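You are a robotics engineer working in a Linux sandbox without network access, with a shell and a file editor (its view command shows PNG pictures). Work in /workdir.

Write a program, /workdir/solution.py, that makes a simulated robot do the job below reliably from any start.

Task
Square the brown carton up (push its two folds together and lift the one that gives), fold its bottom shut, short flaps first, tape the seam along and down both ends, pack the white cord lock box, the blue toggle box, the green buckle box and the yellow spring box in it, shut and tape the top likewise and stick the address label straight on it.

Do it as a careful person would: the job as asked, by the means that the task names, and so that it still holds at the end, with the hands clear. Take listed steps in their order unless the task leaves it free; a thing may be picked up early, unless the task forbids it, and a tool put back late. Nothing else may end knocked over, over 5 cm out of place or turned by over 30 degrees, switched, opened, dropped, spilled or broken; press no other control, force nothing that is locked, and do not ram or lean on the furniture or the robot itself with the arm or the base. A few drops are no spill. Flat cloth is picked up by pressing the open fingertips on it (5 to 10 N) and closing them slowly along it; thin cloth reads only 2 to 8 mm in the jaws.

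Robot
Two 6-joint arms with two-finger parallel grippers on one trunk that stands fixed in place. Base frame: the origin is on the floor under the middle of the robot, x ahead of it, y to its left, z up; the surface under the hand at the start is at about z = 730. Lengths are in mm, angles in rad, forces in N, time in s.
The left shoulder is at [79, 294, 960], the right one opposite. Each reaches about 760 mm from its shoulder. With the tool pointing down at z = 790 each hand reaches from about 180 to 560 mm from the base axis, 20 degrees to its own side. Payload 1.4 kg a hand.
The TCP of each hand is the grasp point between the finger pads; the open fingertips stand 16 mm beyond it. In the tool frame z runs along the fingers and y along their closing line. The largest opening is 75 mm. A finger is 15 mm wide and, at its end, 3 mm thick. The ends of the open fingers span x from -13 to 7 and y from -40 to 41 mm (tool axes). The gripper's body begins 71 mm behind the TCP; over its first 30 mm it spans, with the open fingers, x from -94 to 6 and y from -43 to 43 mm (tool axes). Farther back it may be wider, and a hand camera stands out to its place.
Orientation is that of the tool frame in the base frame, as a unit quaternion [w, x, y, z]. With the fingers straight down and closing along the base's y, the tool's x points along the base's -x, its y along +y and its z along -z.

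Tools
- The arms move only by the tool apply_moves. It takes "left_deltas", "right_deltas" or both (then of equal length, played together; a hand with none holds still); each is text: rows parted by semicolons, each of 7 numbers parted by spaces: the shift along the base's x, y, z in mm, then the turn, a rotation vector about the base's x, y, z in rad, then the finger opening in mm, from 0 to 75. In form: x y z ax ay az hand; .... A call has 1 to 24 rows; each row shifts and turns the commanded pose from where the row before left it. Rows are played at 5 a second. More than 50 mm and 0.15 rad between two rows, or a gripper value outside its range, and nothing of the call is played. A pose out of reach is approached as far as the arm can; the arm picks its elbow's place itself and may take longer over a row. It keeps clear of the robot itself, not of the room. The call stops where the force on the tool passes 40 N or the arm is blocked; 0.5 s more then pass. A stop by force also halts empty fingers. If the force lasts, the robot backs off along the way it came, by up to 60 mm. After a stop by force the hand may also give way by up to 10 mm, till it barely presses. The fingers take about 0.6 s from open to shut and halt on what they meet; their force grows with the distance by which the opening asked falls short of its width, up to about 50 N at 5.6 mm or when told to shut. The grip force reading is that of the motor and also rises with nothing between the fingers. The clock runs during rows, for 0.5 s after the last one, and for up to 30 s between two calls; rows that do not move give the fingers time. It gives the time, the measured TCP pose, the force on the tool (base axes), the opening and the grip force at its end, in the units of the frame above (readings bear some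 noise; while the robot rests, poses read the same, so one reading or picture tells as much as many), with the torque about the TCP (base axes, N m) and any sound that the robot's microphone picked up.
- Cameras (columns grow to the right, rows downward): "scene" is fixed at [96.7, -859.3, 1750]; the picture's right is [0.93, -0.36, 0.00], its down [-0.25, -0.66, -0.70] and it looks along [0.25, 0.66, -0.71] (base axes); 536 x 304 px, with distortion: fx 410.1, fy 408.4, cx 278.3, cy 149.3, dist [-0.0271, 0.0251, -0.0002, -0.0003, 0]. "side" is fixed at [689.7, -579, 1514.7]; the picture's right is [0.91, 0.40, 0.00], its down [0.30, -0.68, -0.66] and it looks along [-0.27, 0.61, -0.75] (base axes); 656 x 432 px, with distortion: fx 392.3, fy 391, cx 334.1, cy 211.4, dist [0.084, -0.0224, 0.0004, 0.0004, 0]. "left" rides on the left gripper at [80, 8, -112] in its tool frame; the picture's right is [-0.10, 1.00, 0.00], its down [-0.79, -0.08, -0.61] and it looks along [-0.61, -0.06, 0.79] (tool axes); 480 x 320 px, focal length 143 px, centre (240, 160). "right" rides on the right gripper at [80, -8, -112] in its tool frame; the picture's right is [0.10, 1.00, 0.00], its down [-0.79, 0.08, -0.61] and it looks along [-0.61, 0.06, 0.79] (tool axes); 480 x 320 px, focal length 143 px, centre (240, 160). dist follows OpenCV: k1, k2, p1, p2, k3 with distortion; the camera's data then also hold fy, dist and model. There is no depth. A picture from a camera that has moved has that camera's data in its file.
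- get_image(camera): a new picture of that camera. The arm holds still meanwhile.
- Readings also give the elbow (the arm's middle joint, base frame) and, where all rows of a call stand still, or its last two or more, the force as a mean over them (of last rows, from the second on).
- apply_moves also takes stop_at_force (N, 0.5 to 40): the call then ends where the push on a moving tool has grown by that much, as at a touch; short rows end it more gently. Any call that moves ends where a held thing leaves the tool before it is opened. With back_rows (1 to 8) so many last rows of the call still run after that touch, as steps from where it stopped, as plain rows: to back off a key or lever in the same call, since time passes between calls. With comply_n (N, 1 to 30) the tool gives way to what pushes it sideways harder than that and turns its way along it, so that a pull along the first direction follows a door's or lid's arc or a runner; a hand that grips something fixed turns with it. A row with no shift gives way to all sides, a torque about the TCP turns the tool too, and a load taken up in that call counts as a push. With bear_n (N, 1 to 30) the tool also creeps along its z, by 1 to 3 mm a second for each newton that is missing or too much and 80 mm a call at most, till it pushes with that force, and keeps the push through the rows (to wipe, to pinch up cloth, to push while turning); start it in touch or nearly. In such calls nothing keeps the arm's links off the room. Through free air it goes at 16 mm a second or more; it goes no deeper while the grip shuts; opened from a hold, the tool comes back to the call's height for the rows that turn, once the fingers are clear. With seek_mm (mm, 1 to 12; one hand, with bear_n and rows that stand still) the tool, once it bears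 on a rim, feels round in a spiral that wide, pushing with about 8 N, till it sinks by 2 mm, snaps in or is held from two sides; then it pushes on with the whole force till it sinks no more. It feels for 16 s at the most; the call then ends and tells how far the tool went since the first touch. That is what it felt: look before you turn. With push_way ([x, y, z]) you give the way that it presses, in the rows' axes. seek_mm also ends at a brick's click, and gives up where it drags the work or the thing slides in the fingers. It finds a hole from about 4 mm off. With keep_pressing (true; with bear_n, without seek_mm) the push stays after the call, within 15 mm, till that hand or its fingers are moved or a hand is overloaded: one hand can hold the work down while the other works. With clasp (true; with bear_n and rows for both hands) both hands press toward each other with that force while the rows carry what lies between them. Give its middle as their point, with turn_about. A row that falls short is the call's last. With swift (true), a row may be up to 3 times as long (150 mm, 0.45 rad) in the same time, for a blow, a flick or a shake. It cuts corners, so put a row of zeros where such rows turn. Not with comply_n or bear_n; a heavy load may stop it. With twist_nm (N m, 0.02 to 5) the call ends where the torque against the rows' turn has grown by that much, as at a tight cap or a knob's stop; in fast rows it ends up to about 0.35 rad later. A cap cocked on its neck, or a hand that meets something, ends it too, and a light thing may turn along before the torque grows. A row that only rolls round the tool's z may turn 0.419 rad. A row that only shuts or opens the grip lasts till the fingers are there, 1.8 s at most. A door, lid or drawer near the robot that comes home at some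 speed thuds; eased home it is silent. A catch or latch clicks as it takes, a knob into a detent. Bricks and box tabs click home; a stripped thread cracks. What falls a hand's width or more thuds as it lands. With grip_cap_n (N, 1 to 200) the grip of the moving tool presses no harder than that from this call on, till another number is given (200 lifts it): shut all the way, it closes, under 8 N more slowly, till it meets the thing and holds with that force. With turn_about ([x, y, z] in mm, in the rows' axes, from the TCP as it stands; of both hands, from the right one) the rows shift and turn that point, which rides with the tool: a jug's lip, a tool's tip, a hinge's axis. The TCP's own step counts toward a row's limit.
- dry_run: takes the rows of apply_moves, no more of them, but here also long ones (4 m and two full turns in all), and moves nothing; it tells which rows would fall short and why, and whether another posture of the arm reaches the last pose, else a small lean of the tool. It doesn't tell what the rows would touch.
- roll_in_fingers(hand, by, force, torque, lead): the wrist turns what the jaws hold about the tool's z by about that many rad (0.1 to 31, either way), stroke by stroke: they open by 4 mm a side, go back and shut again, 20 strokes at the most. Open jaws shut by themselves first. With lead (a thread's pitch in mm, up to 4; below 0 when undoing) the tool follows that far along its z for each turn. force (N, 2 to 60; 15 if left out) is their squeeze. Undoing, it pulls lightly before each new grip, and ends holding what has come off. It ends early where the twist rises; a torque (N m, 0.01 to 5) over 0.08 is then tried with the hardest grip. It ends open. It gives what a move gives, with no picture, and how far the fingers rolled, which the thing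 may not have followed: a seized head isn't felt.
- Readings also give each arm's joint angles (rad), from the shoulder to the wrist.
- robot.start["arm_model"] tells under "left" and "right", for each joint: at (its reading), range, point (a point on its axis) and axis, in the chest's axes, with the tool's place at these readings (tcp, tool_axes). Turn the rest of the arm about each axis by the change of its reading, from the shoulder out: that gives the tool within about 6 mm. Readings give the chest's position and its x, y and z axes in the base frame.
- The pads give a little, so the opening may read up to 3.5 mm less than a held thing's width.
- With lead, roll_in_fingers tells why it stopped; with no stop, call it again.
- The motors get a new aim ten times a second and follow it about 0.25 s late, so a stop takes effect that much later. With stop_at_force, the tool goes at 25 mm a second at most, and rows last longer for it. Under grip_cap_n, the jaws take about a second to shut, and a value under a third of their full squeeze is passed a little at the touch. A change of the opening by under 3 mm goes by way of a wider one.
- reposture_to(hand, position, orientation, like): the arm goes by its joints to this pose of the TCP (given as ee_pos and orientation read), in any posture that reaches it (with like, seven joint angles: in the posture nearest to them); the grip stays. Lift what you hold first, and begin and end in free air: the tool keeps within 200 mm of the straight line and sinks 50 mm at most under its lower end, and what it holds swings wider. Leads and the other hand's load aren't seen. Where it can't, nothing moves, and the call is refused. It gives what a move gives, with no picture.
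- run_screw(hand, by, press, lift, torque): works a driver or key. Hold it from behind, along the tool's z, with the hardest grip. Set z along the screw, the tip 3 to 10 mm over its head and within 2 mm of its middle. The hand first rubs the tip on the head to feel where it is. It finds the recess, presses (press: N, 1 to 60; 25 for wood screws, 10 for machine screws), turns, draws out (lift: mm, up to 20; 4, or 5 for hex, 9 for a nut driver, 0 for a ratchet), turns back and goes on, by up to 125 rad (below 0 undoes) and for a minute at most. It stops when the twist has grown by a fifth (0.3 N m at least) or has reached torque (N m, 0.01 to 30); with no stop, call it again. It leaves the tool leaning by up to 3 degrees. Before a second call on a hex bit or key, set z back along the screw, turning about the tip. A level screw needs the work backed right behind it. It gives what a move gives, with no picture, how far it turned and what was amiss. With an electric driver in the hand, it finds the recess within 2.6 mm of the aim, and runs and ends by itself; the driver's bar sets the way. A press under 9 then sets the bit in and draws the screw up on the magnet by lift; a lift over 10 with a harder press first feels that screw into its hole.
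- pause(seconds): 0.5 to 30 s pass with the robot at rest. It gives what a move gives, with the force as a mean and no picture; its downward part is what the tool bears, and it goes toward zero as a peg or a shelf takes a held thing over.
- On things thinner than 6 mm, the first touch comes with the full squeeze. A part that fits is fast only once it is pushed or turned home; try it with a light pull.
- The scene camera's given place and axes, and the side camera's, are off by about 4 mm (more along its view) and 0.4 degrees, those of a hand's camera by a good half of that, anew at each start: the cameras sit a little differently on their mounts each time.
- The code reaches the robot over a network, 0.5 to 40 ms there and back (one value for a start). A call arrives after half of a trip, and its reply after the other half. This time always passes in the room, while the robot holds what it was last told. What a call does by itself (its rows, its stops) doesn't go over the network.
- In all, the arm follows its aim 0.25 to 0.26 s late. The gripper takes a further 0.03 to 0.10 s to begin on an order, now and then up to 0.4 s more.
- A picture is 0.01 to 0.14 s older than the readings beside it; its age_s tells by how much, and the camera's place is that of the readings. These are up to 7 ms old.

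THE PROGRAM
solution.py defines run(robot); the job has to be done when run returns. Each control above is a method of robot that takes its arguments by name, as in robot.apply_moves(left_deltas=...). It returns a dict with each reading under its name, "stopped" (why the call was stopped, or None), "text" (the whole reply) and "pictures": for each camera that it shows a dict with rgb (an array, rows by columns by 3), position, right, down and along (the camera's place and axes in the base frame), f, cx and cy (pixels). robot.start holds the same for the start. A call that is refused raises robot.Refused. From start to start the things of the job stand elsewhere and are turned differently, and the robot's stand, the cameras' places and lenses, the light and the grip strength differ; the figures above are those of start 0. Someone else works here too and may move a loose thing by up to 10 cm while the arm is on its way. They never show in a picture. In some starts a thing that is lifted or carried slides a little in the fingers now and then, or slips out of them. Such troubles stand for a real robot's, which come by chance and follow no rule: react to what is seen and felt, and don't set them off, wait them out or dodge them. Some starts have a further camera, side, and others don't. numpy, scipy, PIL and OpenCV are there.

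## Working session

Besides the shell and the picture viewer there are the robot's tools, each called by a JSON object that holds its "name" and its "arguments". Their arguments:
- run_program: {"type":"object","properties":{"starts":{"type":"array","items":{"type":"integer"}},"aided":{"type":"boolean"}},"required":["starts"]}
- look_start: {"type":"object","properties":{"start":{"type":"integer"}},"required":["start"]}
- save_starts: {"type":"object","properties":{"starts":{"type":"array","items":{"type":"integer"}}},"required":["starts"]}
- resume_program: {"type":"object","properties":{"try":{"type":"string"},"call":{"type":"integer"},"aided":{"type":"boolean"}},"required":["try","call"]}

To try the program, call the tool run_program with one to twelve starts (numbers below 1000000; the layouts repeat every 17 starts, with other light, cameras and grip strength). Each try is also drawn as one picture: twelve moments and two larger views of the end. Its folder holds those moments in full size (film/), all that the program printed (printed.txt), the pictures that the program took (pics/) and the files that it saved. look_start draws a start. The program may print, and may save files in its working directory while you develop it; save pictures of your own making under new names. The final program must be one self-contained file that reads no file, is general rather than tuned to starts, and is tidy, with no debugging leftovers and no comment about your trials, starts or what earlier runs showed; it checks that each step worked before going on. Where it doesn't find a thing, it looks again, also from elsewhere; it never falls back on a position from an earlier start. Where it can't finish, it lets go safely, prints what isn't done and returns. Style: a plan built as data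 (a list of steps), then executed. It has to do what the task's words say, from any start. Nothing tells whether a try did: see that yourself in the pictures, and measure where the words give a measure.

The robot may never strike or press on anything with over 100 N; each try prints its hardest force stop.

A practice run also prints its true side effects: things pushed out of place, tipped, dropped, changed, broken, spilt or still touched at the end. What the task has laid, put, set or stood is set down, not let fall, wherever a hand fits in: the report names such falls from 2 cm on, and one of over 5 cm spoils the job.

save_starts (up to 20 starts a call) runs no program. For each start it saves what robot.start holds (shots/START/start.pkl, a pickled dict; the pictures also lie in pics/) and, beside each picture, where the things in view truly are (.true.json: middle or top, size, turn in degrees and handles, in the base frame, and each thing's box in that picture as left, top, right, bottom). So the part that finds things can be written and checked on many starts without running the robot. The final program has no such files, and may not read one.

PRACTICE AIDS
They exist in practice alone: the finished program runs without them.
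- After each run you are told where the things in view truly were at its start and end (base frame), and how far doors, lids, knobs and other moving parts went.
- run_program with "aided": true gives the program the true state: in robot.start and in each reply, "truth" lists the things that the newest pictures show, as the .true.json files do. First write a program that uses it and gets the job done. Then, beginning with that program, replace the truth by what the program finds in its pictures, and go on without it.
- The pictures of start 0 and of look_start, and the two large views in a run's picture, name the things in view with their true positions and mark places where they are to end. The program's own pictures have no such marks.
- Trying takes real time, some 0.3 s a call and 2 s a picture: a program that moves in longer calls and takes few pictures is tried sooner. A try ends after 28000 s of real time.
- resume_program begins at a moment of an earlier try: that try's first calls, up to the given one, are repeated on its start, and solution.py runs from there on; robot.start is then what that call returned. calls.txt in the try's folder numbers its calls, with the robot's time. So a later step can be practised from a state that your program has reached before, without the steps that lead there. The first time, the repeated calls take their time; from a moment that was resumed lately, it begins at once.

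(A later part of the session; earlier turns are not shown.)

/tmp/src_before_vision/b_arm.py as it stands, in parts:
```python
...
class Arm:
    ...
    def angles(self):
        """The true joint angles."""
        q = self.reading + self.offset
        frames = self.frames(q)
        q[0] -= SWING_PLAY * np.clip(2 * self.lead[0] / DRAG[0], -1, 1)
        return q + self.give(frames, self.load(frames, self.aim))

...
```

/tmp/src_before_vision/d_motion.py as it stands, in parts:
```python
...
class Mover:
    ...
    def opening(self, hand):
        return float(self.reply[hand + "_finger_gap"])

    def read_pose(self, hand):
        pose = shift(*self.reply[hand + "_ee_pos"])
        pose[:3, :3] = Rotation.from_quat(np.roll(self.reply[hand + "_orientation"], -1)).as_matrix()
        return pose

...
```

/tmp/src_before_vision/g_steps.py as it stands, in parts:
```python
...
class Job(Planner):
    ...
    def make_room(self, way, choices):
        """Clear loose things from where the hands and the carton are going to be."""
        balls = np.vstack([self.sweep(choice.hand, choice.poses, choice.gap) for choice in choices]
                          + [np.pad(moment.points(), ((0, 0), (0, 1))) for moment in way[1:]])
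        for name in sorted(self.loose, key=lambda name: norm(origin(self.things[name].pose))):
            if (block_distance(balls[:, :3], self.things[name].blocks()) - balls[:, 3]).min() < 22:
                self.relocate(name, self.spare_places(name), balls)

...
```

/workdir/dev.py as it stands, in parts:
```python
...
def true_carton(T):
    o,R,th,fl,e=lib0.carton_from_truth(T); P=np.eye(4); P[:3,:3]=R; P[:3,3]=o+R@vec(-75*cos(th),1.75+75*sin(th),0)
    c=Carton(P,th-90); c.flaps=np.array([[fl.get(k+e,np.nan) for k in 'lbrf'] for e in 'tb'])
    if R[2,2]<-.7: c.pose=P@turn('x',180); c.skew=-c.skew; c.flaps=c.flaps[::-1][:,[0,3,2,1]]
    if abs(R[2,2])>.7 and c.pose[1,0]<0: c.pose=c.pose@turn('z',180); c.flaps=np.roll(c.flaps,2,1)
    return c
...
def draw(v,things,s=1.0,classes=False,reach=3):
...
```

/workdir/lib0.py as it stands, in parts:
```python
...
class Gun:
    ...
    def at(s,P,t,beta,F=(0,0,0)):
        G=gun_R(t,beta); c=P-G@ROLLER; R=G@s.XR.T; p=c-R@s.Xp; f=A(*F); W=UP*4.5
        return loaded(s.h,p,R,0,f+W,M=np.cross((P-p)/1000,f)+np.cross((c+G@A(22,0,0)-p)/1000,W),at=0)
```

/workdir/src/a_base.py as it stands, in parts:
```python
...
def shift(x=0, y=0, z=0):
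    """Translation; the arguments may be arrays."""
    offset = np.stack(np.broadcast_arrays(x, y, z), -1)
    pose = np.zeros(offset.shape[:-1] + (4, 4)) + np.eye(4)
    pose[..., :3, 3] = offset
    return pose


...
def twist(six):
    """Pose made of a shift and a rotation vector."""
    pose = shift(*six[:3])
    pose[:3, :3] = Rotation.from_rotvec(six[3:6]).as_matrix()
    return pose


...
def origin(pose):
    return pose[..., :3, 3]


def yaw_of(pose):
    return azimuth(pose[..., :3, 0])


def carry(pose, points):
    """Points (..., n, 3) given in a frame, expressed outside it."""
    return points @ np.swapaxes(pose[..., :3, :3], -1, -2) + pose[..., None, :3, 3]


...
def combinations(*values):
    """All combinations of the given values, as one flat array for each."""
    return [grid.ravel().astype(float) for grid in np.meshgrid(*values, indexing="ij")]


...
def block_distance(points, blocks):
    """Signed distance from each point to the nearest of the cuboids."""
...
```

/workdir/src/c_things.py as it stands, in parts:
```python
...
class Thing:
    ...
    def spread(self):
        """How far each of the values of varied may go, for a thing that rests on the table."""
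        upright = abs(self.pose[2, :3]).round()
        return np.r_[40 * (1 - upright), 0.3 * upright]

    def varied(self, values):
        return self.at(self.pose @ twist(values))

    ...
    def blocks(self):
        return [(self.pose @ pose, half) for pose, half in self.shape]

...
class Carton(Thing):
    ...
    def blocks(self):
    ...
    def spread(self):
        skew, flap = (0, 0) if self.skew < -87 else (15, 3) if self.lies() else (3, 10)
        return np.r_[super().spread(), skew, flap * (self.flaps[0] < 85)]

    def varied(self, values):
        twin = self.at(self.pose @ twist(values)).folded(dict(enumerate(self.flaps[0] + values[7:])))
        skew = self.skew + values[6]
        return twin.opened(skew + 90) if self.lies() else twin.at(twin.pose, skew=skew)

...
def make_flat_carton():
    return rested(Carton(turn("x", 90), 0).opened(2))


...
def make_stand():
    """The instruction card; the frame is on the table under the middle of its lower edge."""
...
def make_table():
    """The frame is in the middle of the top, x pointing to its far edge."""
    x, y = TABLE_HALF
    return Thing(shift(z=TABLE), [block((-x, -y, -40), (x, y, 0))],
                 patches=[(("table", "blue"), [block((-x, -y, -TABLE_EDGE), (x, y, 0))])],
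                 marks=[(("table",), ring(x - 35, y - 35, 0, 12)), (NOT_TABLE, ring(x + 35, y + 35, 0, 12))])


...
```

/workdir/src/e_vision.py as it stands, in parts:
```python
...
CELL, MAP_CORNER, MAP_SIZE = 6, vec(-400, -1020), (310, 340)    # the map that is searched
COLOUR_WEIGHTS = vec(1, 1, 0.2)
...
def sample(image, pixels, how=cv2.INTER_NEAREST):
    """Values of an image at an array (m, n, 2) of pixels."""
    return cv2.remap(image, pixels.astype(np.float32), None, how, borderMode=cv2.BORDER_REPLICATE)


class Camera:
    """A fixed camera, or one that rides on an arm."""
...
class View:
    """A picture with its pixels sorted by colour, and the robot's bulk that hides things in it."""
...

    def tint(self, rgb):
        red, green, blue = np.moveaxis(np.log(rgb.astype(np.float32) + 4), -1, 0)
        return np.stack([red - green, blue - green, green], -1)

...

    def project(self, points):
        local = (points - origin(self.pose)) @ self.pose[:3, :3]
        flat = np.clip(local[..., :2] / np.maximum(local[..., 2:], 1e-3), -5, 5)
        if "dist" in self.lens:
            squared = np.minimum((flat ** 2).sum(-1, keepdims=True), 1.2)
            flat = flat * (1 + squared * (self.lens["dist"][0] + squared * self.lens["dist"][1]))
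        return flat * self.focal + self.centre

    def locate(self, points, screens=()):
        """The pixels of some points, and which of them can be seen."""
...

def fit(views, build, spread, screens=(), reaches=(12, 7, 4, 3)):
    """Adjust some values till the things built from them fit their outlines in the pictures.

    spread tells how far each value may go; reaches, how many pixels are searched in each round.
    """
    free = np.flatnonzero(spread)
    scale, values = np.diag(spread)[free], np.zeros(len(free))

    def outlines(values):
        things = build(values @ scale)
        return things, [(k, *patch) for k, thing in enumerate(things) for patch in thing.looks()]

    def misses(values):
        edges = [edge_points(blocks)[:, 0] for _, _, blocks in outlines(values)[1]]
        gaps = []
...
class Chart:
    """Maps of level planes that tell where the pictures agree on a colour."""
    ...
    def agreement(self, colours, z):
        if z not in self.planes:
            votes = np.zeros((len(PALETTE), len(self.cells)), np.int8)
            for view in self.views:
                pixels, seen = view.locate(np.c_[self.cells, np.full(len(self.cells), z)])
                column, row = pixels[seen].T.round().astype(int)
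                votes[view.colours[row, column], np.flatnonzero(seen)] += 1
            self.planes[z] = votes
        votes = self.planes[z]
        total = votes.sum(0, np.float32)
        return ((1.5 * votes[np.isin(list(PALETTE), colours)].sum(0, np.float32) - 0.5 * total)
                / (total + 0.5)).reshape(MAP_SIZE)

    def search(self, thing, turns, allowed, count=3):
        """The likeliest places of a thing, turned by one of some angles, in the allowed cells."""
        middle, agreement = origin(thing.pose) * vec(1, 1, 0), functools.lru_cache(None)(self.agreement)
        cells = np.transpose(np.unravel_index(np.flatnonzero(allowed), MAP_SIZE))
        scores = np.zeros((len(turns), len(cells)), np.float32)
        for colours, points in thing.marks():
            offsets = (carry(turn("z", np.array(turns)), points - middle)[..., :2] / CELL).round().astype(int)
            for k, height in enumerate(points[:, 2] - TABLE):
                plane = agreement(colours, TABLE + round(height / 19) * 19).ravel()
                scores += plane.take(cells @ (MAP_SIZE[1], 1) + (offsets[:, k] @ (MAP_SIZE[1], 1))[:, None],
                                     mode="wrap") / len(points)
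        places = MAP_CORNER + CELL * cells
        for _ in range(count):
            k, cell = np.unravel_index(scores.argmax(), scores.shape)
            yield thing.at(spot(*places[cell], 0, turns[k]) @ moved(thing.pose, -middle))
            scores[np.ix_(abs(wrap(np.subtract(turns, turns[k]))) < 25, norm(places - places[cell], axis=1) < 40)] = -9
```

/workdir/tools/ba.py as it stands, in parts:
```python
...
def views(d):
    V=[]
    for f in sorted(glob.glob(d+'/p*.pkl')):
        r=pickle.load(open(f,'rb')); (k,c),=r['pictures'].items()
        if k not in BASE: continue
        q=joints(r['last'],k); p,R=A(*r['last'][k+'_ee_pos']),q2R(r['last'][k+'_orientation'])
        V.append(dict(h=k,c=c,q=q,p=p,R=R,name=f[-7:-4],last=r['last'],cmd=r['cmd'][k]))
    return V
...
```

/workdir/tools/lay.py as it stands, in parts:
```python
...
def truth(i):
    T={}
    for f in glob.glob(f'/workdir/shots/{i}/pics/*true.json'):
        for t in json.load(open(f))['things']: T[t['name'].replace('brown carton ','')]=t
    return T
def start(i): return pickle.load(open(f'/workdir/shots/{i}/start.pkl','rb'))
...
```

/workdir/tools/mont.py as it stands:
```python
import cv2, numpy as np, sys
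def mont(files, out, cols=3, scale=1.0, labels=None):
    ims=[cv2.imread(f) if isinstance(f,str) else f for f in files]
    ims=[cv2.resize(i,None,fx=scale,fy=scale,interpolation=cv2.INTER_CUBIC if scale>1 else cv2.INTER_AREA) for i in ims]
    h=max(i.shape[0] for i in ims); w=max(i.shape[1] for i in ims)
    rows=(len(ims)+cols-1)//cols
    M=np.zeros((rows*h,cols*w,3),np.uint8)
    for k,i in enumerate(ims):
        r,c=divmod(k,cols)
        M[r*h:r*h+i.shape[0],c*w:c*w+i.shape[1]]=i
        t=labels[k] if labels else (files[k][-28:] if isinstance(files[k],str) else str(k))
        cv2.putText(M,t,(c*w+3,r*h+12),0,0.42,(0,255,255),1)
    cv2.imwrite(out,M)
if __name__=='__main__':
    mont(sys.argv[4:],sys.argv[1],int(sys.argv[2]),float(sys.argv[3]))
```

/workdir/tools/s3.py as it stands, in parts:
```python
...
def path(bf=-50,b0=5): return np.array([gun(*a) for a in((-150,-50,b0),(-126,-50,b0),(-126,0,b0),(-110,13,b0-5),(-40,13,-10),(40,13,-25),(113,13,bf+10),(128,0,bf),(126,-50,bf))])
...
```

View /workdir/v/m.png

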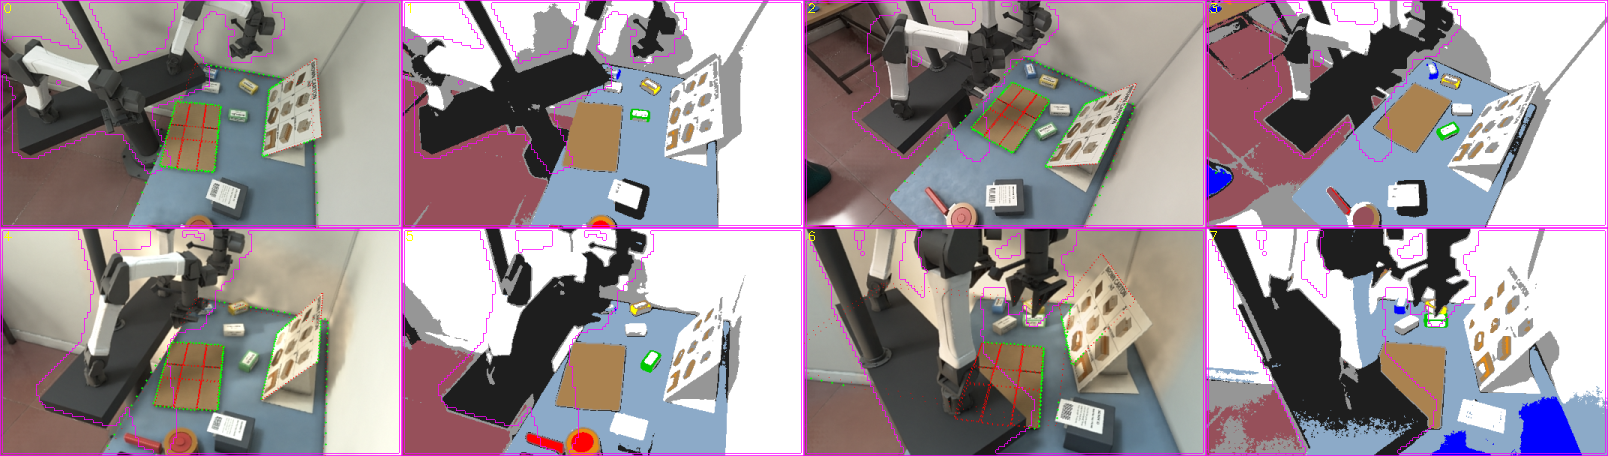

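```bash
cd /workdir && python - <<'E'
s=open('src/e_vision.py').read()
a=s.index("    def tint(self, rgb):"); b=s.index("    def project(self, points):")
s=s[:a]+'''    def cast(self, tint):
        """The colour of the light all over the picture. The table serves as the grey card."""
        pixels, seen = self.locate(np.transpose(combinations(range(150, 850, 15), range(-600, 600, 15), (TABLE,))))
        if seen.sum() < 100:
            return self.camera.balance
        casts = sample(tint, pixels[None, seen])[0] - vec(*PALETTE["table"][:2], 0)
        blueness = (casts - self.camera.balance) @ vec(-1, 1, 0)
        table = blueness > np.clip(np.percentile(blueness, 90) - 0.17, -0.24, -0.08)
        if table.sum() < 100:
            return self.camera.balance
        self.camera.balance = usual = np.median(casts[table], 0)
        nodes = (np.transpose(combinations(range(8), range(12)))[:, ::-1] + 0.5) / (12, 8) * self.size
        weights = np.exp(-(norm(nodes[:, None] - pixels[seen][table], axis=-1) / 70) ** 2)
        local = weights @ (casts[table] - usual) / (weights.sum(1, keepdims=True) + 3) * vec(1, 1, 0.5)
        return usual + cv2.resize(local.reshape(8, 12, 3), tint.shape[1::-1])

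    def sort_colours(self):
        """The nearest colour of the palette for each pixel."""
        red, green, blue = np.moveaxis(np.log(self.rgb + np.float32(4)), -1, 0)
        tint = np.stack([red - green, blue - green, green], -1)
        known = np.array(list(PALETTE.values())) * COLOUR_WEIGHTS
        likeness = ((tint - self.cast(tint)) * COLOUR_WEIGHTS).reshape(-1, 3) @ known.T - (known ** 2).sum(1) / 2
        return likeness.argmax(1).astype(np.uint8).reshape(green.shape)

'''+s[b:]
s=s.replace('''        return ((1.5 * votes[np.isin(list(PALETTE), colours)].sum(0, np.float32) - 0.5 * total)
                / (total + 0.5)).reshape(MAP_SIZE)''','''        return (2 * votes[np.isin(list(PALETTE), colours)].sum(0, np.float32) - total) / (total + 0.5)''')
s=s.replace("TABLE + round(height / 19) * 19).ravel()","TABLE + round(height / 19) * 19)")
open('src/e_vision.py','w').write(s)
E
git -C /workdir status >/dev/null 2>&1 || echo nogit
mv src/g_steps.py src/h_steps.py
cat > src/g_sight.py <<'E'


# ---------------------------------------------------------------------------
# Looking
# ---------------------------------------------------------------------------

# How far an arm may differ from its model: its base, its joints' zeros and its camera's mount.
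ARM_SPREAD = np.r_[12, 4, 4, 0.01, 0.02, 0.01, 0.006, 0.012, 0.012, 0.05, 0.05, 0.05, 2.3, 2.3, 2.3, [0.004] * 3]
SCENE_SPREAD = np.r_[5, 5, 9, [0.008] * 3]
WIDE, CLOSE = (28, 20, 13, 8, 5, 3), (8, 5, 3, 3)


def camera_pose(picture):
    pose = shift(*picture["position"])
    pose[:3, :3] = Rotation.from_matrix(np.c_[picture["right"], picture["down"], picture["along"]]).as_matrix()
    return pose


def weight_of(sighting):
    return sighting.found - 1.5 * sighting.missed


def clear(sighting, share=0.6):
    return sighting.found >= max(8, share * (sighting.found + sighting.missed)) and sighting.doubt < 5


class Watcher(Planner):
    def __init__(self, robot):
        super().__init__(robot)
        given = {name: camera_pose(picture) for name, picture in robot.start["pictures"].items()}
        self.cameras = {hand: Camera(inv(self.read_pose(hand)) @ given[hand], self.arms[hand]) for hand in HANDS}
        self.cameras["scene"] = Camera(given["scene"])
        self.views = {name: self.view_of(name, robot.start["pictures"][name]) for name in self.cameras}

    def note(self, reply):
        super().note(reply)
        self.views = {}                     # the pictures taken since the last move

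    def view_of(self, name, picture):
        balls = [arm.balls(arm.angles(), self.opening(hand)) for hand, arm in self.arms.items()]
        return View(picture, self.cameras[name], np.vstack(balls))

    def view(self, name):
        if name not in self.views:
            self.views[name] = self.view_of(name, self.robot.get_image(camera=name)["pictures"][name])
        return self.views[name]

    def screens(self, skip):
        """Cuboids of the things that may hide others."""
        things = [thing for name, thing in self.things.items() if name not in (*skip, "table", "room")]
        things += [arm.held.at(arm.pose() @ arm.held.pose) for hand, arm in self.arms.items()
                   if arm.held and hand not in skip]
        return [b for thing in things for b in thing.blocks()]

    def track(self, name, thing, views):
        """Fit a thing that is about where it is thought to be."""
        return fit(views, lambda values: [thing.varied(values)], thing.spread(), self.screens((name,)))[0]

    def search(self, name, thing, chart, turns, allowed=True):
        """The best sighting of a thing in the allowed cells of a chart, as far as they are on the table."""
        if name != "table" and "table" in self.things:
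            level = np.c_[chart.cells, np.full(len(chart.cells), TABLE)]
            allowed = allowed & (block_distance(level, self.things["table"].blocks()) < 1)
        return max((self.track(name, place, chart.views) for place in chart.search(thing, turns, allowed)),
                   key=weight_of)

    def calibrate(self, views, names, reaches):
        """Fit the arms' errors, the cameras' places and some things to the pictures, all at once."""
        things = [self.things[name] for name in names]
        spreads = [ARM_SPREAD, ARM_SPREAD, SCENE_SPREAD] + [thing.spread() for thing in things]

        def build(values):
            parts = np.split(values, np.cumsum([len(spread) for spread in spreads])[:-1])
            self.errors = np.concatenate(parts[:3])
            for camera, errors in zip(self.cameras.values(), parts):
                camera.mount = camera.given @ twist(errors[-6:])
                if camera.arm:
                    camera.arm.base, camera.arm.offset = ARM_BASE[camera.arm.hand] @ twist(errors), errors[6:12]
            return [thing.varied(part) for thing, part in zip(things, parts[3:])]

        sightings = fit(views, build, np.concatenate(spreads), self.screens(names), reaches, self.errors)
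        self.things.update((name, sighting.thing) for name, sighting in zip(names, sightings))
        for arm in self.arms.values():
            arm.aim = arm.aim._replace(pose=arm.pose())
        return sightings

    def first_look(self):
        """Find the large things from where the robot starts, so that the arms can move safely."""
        views, self.errors = [self.view(name) for name in self.cameras], []
        for name, thing, turns in (("carton", make_flat_carton(), range(0, 180, 6)),
                                   ("table", make_table(), range(-72, 73, 4)),
                                   ("stand", make_stand(), range(-90, 91, 6))):
            chart = Chart(views)
            self.things[name] = self.search(name, thing, chart, turns, norm(chart.cells - (500, 0), axis=1) < 750).thing
            self.last = self.calibrate(views, list(self.things), WIDE if name == "carton" else CLOSE)
        self.things["room"] = make_room(self.things["table"].pose)
        return views
E
python - <<'E'
s=open('/workdir/src/e_vision.py').read()
s=s.replace("reaches=(12, 7, 4, 3)):","reaches=(12, 7, 4, 3), start=()):")
s=s.replace('''    scale, values = np.diag(spread)[free], np.zeros(len(free))''','''    scale, values = np.diag(spread)[free], np.pad(start, (0, len(spread) - len(start)))[free] / spread[free]''')
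s=s.replace("spread tells how far each value may go; reaches","spread tells how far each value may be from 0; reaches")
open('/workdir/src/e_vision.py','w').write(s)
E
cat > /tmp/t.py <<'E'
import sys; sys.path[:0]=['/workdir','/workdir/tools']
from dev import *
from lay import start,truth
from mont import mont
ims=[]
for i in range(34):
    class R: start=start(i); Refused=Exception
    t0=time.time(); m=Watcher(R); V=m.first_look(); TH=[s.thing for s in m.last]
    o=['%4.0f %4.0f %5.1f %3d/%-3d'%(*origin(s.thing.pose)[:2],yaw_of(s.thing.pose),s.found,s.missed) for s in m.last]
    T=truth(i%17); T.update(truth(i%17+17)); c=true_carton(T); rel=inv(TH[1].pose)@TH[2].pose
    print(i,' |'.join(o),(origin(TH[0].pose)-origin(c.pose))[:2].round(),'stand',origin(rel)[:2].round(),round(yaw_of(rel)),'%.0fs'%(time.time()-t0))
    if i in(2,7,12,15): ims+=[draw(v,TH,classes=True) for v in V]
mont(ims,'v/m.png',3,.8)
E
python /tmp/t.py
```

```text
nogit
0  308  -59  20.5  71/77  | 340  -13  -0.4  62/29  | 566  513  89.6  44/48  [-76.  42.] stand [223. 528.] 90 2s
1  510   60  89.5  62/0   | 685   44  -0.0 106/36  | 386   41   1.2  81/120 [12. 12.] stand [-300.   -3.] 1 2s
2  380  237 144.1 213/0   | 560  386  45.4  77/25  | 495  607  46.7  99/89  [-3. -0.] stand [111. 201.] 1 2s
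3  457  -47  81.0 229/1   | 574  -36   0.1 145/14  | 642  101 -14.7  75/67  [ 3. -8.] stand [ 68. 136.] -15 2s
4  455  -57  90.2 203/0   | 629  -78   0.2 119/24  | 743   47   0.6  85/87  [ 7. -5.] stand [115. 125.] 0 2s
5  522  -72 131.9 204/0   | 680  -34  -0.1 112/25  | 762  151   9.5  67/104 [ 7. -6.] stand [ 82. 186.] 10 2s
6  419  -55  63.5 229/3   | 627  -87  -0.1 107/29  | 744  105  -0.6  54/128 [ 3. -7.] stand [117. 192.] -1 2s
7  402   37  91.1 221/0   | 567  -74  -0.3 161/23  | 494  454  89.8  83/149 [-4.  3.] stand [-75. 528.] 90 2s
8  330 -103   6.0  76/95  | 578  -17  -0.3 111/36  | 503  511  89.6  87/59  [-42. -68.] stand [-77. 527.] 90 2s
9  430  -73  73.8 119/1   | 571  -83   0.2 120/10  | 323  -81 -14.7  19/157 [-0. -5.] stand [-248.    3.] -15 2s
10  509 -123  83.4 179/1   | 729  -11  -0.5 121/43  | 650  517  89.3  53/109 [6. 2.] stand [-83. 527.] 90 2s
11  434   32 118.1 219/1   | 629   19   0.1 107/45  | 536  546  89.9  72/111 [ 7. -4.] stand [-92. 527.] 90 2s
12  249  -15  13.7 116/74  | 515  -28   0.6  90/18  | 627   99   0.9  88/61  [-79.  44.] stand [113. 126.] 0 2s
13  330  -98  72.3 230/0   | 517  -77   0.0 106/20  | 612   38   4.0  77/83  [-6. -2.] stand [ 95. 116.] 4 2s
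14  488  -11  96.8 197/7   | 727   34   0.5  92/50  | 626  558  89.6  72/102 [5. 1.] stand [-96. 525.] 89 2s
15  275 -203  44.4 204/0   | 384 -282 -45.0  58/13  | 555 -235 -39.5  95/100 [2. 1.] stand [ 88. 154.] 5 2s
16  433  -70 112.9 210/0   | 625  -81  -0.3 129/31  | 530  447  89.7  83/79  [ 2. -3.] stand [-98. 528.] 90 2s
17  306  -62  20.7  73/77  | 338  -10   0.2  67/21  | 566  519  90.3  53/34  [-78.  39.] stand [230. 528.] 90 2s
18  498   51  90.3 181/2   | 672   34   0.1 117/41  | 584  560  89.9  41/117 [0. 3.] stand [-87. 526.] 90 2s
19  377  235 143.9 179/2   | 557  384  45.3  87/24  | 493  603  46.3 111/80  [-6. -2.] stand [110. 200.] 1 2s
20  448  -47  80.7 200/0   | 566  -35  -0.1 133/25  | 635   96 -14.6  82/66  [-5. -8.] stand [ 69. 131.] -14 2s
21  448  -58  90.0 191/0   | 622  -83  -0.1 112/33  | 734   45   0.5  89/59  [-0. -6.] stand [112. 128.] 1 2s
22  518  -71 131.8 194/2   | 677  -29  -0.2 116/24  | 760  153   9.5  76/114 [ 4. -5.] stand [ 83. 182.] 10 2s
23  412  -56  63.5 222/2   | 618  -87  -0.1 113/33  | 733   30  -0.4  64/76  [-4. -8.] stand [114. 117.] 0 2s
24  402   35  91.6 210/0   | 569  -77   0.2 131/22  | 482  451  90.1 101/115 [-4.  1.] stand [-85. 528.] 90 2s
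25  303   14   9.6  83/88  | 571  -26   0.4 143/17  | 653  123   7.4  78/48  [-70.  49.] stand [ 84. 149.] 7 2s
26  427  -73  73.8 204/0   | 568  -79   0.3 121/12  | 631   33  -4.3  77/73  [-4. -5.] stand [ 64. 111.] -5 2s
27  509 -126  83.6 215/1   | 729  -19  -0.3 118/43  | 626  509  89.6  72/90  [ 6. -1.] stand [-105.  527.] 90 2s
28  433   31 118.1 213/8   | 629   17   0.1 114/28  | 747  215   1.6  73/78  [ 6. -5.] stand [119. 199.] 1 2s
29  322  -62 102.4 235/3   | 513  -29   0.7  78/17  | 626   99   0.6  81/98  [-6. -3.] stand [115. 127.] 0 2s
30  335  -97  72.7 176/0   | 513  -72   0.9  79/9   | 616   41   4.2  72/71  [-1. -2.] stand [104. 111.] 3 2s
31  487  -19  96.4 208/6   | 727   23  -0.1 104/49  | 827  183   4.2  64/66  [ 5. -7.] stand [ 99. 161.] 4 2s
32  275 -205  44.4 209/1   | 384 -283 -45.0  58/8   | 556 -236 -39.4 112/87  [ 3. -1.] stand [ 88. 155.] 6 2s
33  432  -66 113.9 189/0   | 624  -69   0.9 127/10  | 717   67   5.5  65/62  [1. 1.] stand [ 95. 135.] 5 2s
```

```bash
cd /workdir && python - <<'E'
s=open('src/g_sight.py').read()
a=s.index("    def search(self, name"); b=s.index("    def calibrate(")
s=s[:a]+'''    def on_table(self, chart, margin=0):
        """Which cells of a chart lie on the table."""
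        if "table" not in self.things:
            return norm(chart.cells - (500, 0), axis=1) < 600
        local = carry(inv(self.things["table"].pose), np.pad(chart.cells, ((0, 0), (0, 1))))
        return (abs(local[:, :2]) < np.subtract(TABLE_HALF, margin)).all(1)

'''+s[b:]
a=s.index("    def first_look(self):")
s=s[:a]+'''    def first_look(self):
        """Find the large things from where the robot starts, so that the arms can move safely."""
        views, self.errors = [self.view(name) for name in self.cameras], []

        def trial(name, place, before):
            self.things, self.errors = {**before[0], name: place}, before[1]
            self.last = sightings = self.calibrate(views, list(self.things), WIDE[2 * (name != "carton"):])
            return sum(map(weight_of, sightings)), self.things, self.errors

        for name, thing, turns, margin in (("carton", make_flat_carton(), range(0, 180, 6), 0),
                                           ("table", make_table(), range(-72, 73, 4), 0),
                                           ("stand", make_stand(), range(-90, 91, 6), 130)):
            charts = [Chart(views[-1:]), Chart(views)]
            places = [place for chart in charts for place in chart.search(thing, turns, self.on_table(chart, margin), 2)]
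            before = self.things, self.errors
            _, self.things, self.errors = max((trial(name, place, before) for place in places), key=lambda t: t[0])
            self.last = self.calibrate(views, list(self.things), CLOSE)
        self.things["room"] = make_room(self.things["table"].pose)
        return views
'''
open('src/g_sight.py','w').write(s)
E
python /tmp/t.py
```

```text
0  390 -102 109.1 208/13  | 578  -24   0.2 107/28  | 702   53   0.4  60/65  [ 6. -1.] stand [124.  77.] 0 7s
1  506   49  90.6 176/1   | 681   28   0.3 114/23  | 796  158   0.4  62/71  [8. 1.] stand [115. 129.] 0 6s
2  380  236 144.1 213/0   | 560  385  45.4  77/25  | 495  606  46.7  98/90  [-3. -1.] stand [111. 201.] 1 7s
3  456  -47  81.0 229/1   | 574  -35   0.1 145/14  | 642  101 -14.7  75/67  [ 3. -8.] stand [ 68. 136.] -15 7s
4  454  -57  90.2 202/1   | 629  -78   0.2 121/22  | 743   47   0.6  85/87  [ 6. -5.] stand [115. 124.] 0 7s
5  522  -72 131.9 204/0   | 680  -34  -0.1 112/25  | 762  151   9.5  67/104 [ 7. -6.] stand [ 82. 186.] 10 7s
6  419  -55  63.5 229/2   | 627  -87  -0.0 108/29  | 744   89  -0.7  59/123 [ 3. -7.] stand [117. 176.] -1 7s
7  401   35  91.2 220/0   | 566  -78  -0.2 143/15  | 686   97  -0.9  77/62  [-5.  1.] stand [119. 175.] -1 7s
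8  381  -38  98.0 220/1   | 581  -31  -0.2 116/17  | 666  125   6.6  54/95  [ 8. -3.] stand [ 85. 156.] 7 6s
9  424  -75  73.9 203/0   | 565  -85   0.2 123/9   | 626    3  -2.8  65/73  [-6. -7.] stand [61. 88.] -3 7s
10  511 -125  83.7 177/1   | 730  -13  -0.3 123/27  | 858  207   2.4  39/88  [ 8. -0.] stand [126. 221.] 3 6s
11  434   31 118.0 219/1   | 629   17   0.1 108/29  | 748  219   1.6  46/121 [ 7. -5.] stand [119. 201.] 2 6s
12  324  -62 102.5 290/1   | 517  -28   0.6  90/17  | 628  101   0.9  88/61  [-4. -3.] stand [113. 128.] 0 6s
13  330  -98  72.3 230/0   | 517  -77   0.0 106/20  | 612   38   4.0  77/83  [-6. -2.] stand [ 95. 116.] 4 6s
14  488  -12  96.9 198/6   | 726   33   0.6  98/36  | 828  189   5.2  54/110 [5. 1.] stand [103. 155.] 5 6s
15  274 -203  44.4 204/0   | 383 -282 -45.0  58/13  | 554 -235 -39.5  96/99  [2. 1.] stand [ 88. 154.] 6 6s
16  433  -70 112.9 210/0   | 624  -83  -0.3 130/13  | 719   55   4.6  73/105 [ 2. -4.] stand [ 94. 139.] 5 6s
17  388 -101 109.6 251/12  | 575  -15   0.7  95/12  | 702  173  -0.5  39/64  [4. 0.] stand [129. 187.] -1 6s
18  498   50  90.4 180/1   | 672   32   0.2 118/24  | 788  160   0.3  49/77  [0. 2.] stand [116. 128.] 0 6s
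19  377  235 143.9 179/2   | 558  384  45.3  87/24  | 493  603  46.3 111/80  [-6. -2.] stand [110. 200.] 1 6s
20  448  -48  80.7 201/0   | 566  -36  -0.1 133/24  | 635   95 -14.6  84/65  [-5. -9.] stand [ 69. 131.] -14 6s
21  447  -58  90.0 191/0   | 622  -83  -0.1 112/33  | 734   45   0.6  90/59  [-1. -6.] stand [112. 128.] 1 6s
22  518  -71 131.8 194/2   | 677  -29  -0.2 114/26  | 760  153   9.5  76/114 [ 4. -5.] stand [ 83. 182.] 10 5s
23  412  -56  63.5 222/2   | 619  -87  -0.1 113/33  | 733   30  -0.4  64/76  [-4. -8.] stand [114. 117.] 0 6s
24  403   35  91.7 210/0   | 569  -77   0.2 132/14  | 687  100  -0.5  70/83  [-4.  1.] stand [118. 177.] -1 6s
25  373  -39  98.8 222/1   | 574  -27   0.6 145/22  | 654  124   7.3  78/48  [ 1. -4.] stand [ 82. 150.] 7 6s
26  427  -73  73.8 204/0   | 568  -79   0.2 121/12  | 631   32  -4.3  77/73  [-4. -5.] stand [ 64. 111.] -5 6s
27  510 -129  83.7 213/1   | 729  -23  -0.1 119/28  | 855  205   2.5  42/81  [ 7. -4.] stand [126. 229.] 3 7s
28  433   31 118.1 212/9   | 629   16   0.1 114/28  | 747  215   1.6  73/78  [ 6. -5.] stand [119. 198.] 2 6s
29  322  -62 102.4 237/1   | 513  -29   0.7  78/17  | 626   99   0.6  81/97  [-6. -3.] stand [115. 127.] 0 6s
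30  335  -98  72.7 176/0   | 513  -72   1.0  79/9   | 616   40   4.2  73/70  [-1. -2.] stand [105. 111.] 3 6s
31  487  -19  96.4 208/6   | 727   23  -0.1 104/49  | 827  183   4.2  64/66  [ 5. -7.] stand [ 99. 161.] 4 6s
32  275 -205  44.4 209/1   | 384 -283 -45.1  57/9   | 556 -236 -39.4  99/87  [ 2. -1.] stand [ 88. 155.] 6 6s
33  432  -66 113.9 188/1   | 625  -69   0.9 127/10  | 717   67   5.5  65/62  [1. 1.] stand [ 95. 135.] 5 6s
```

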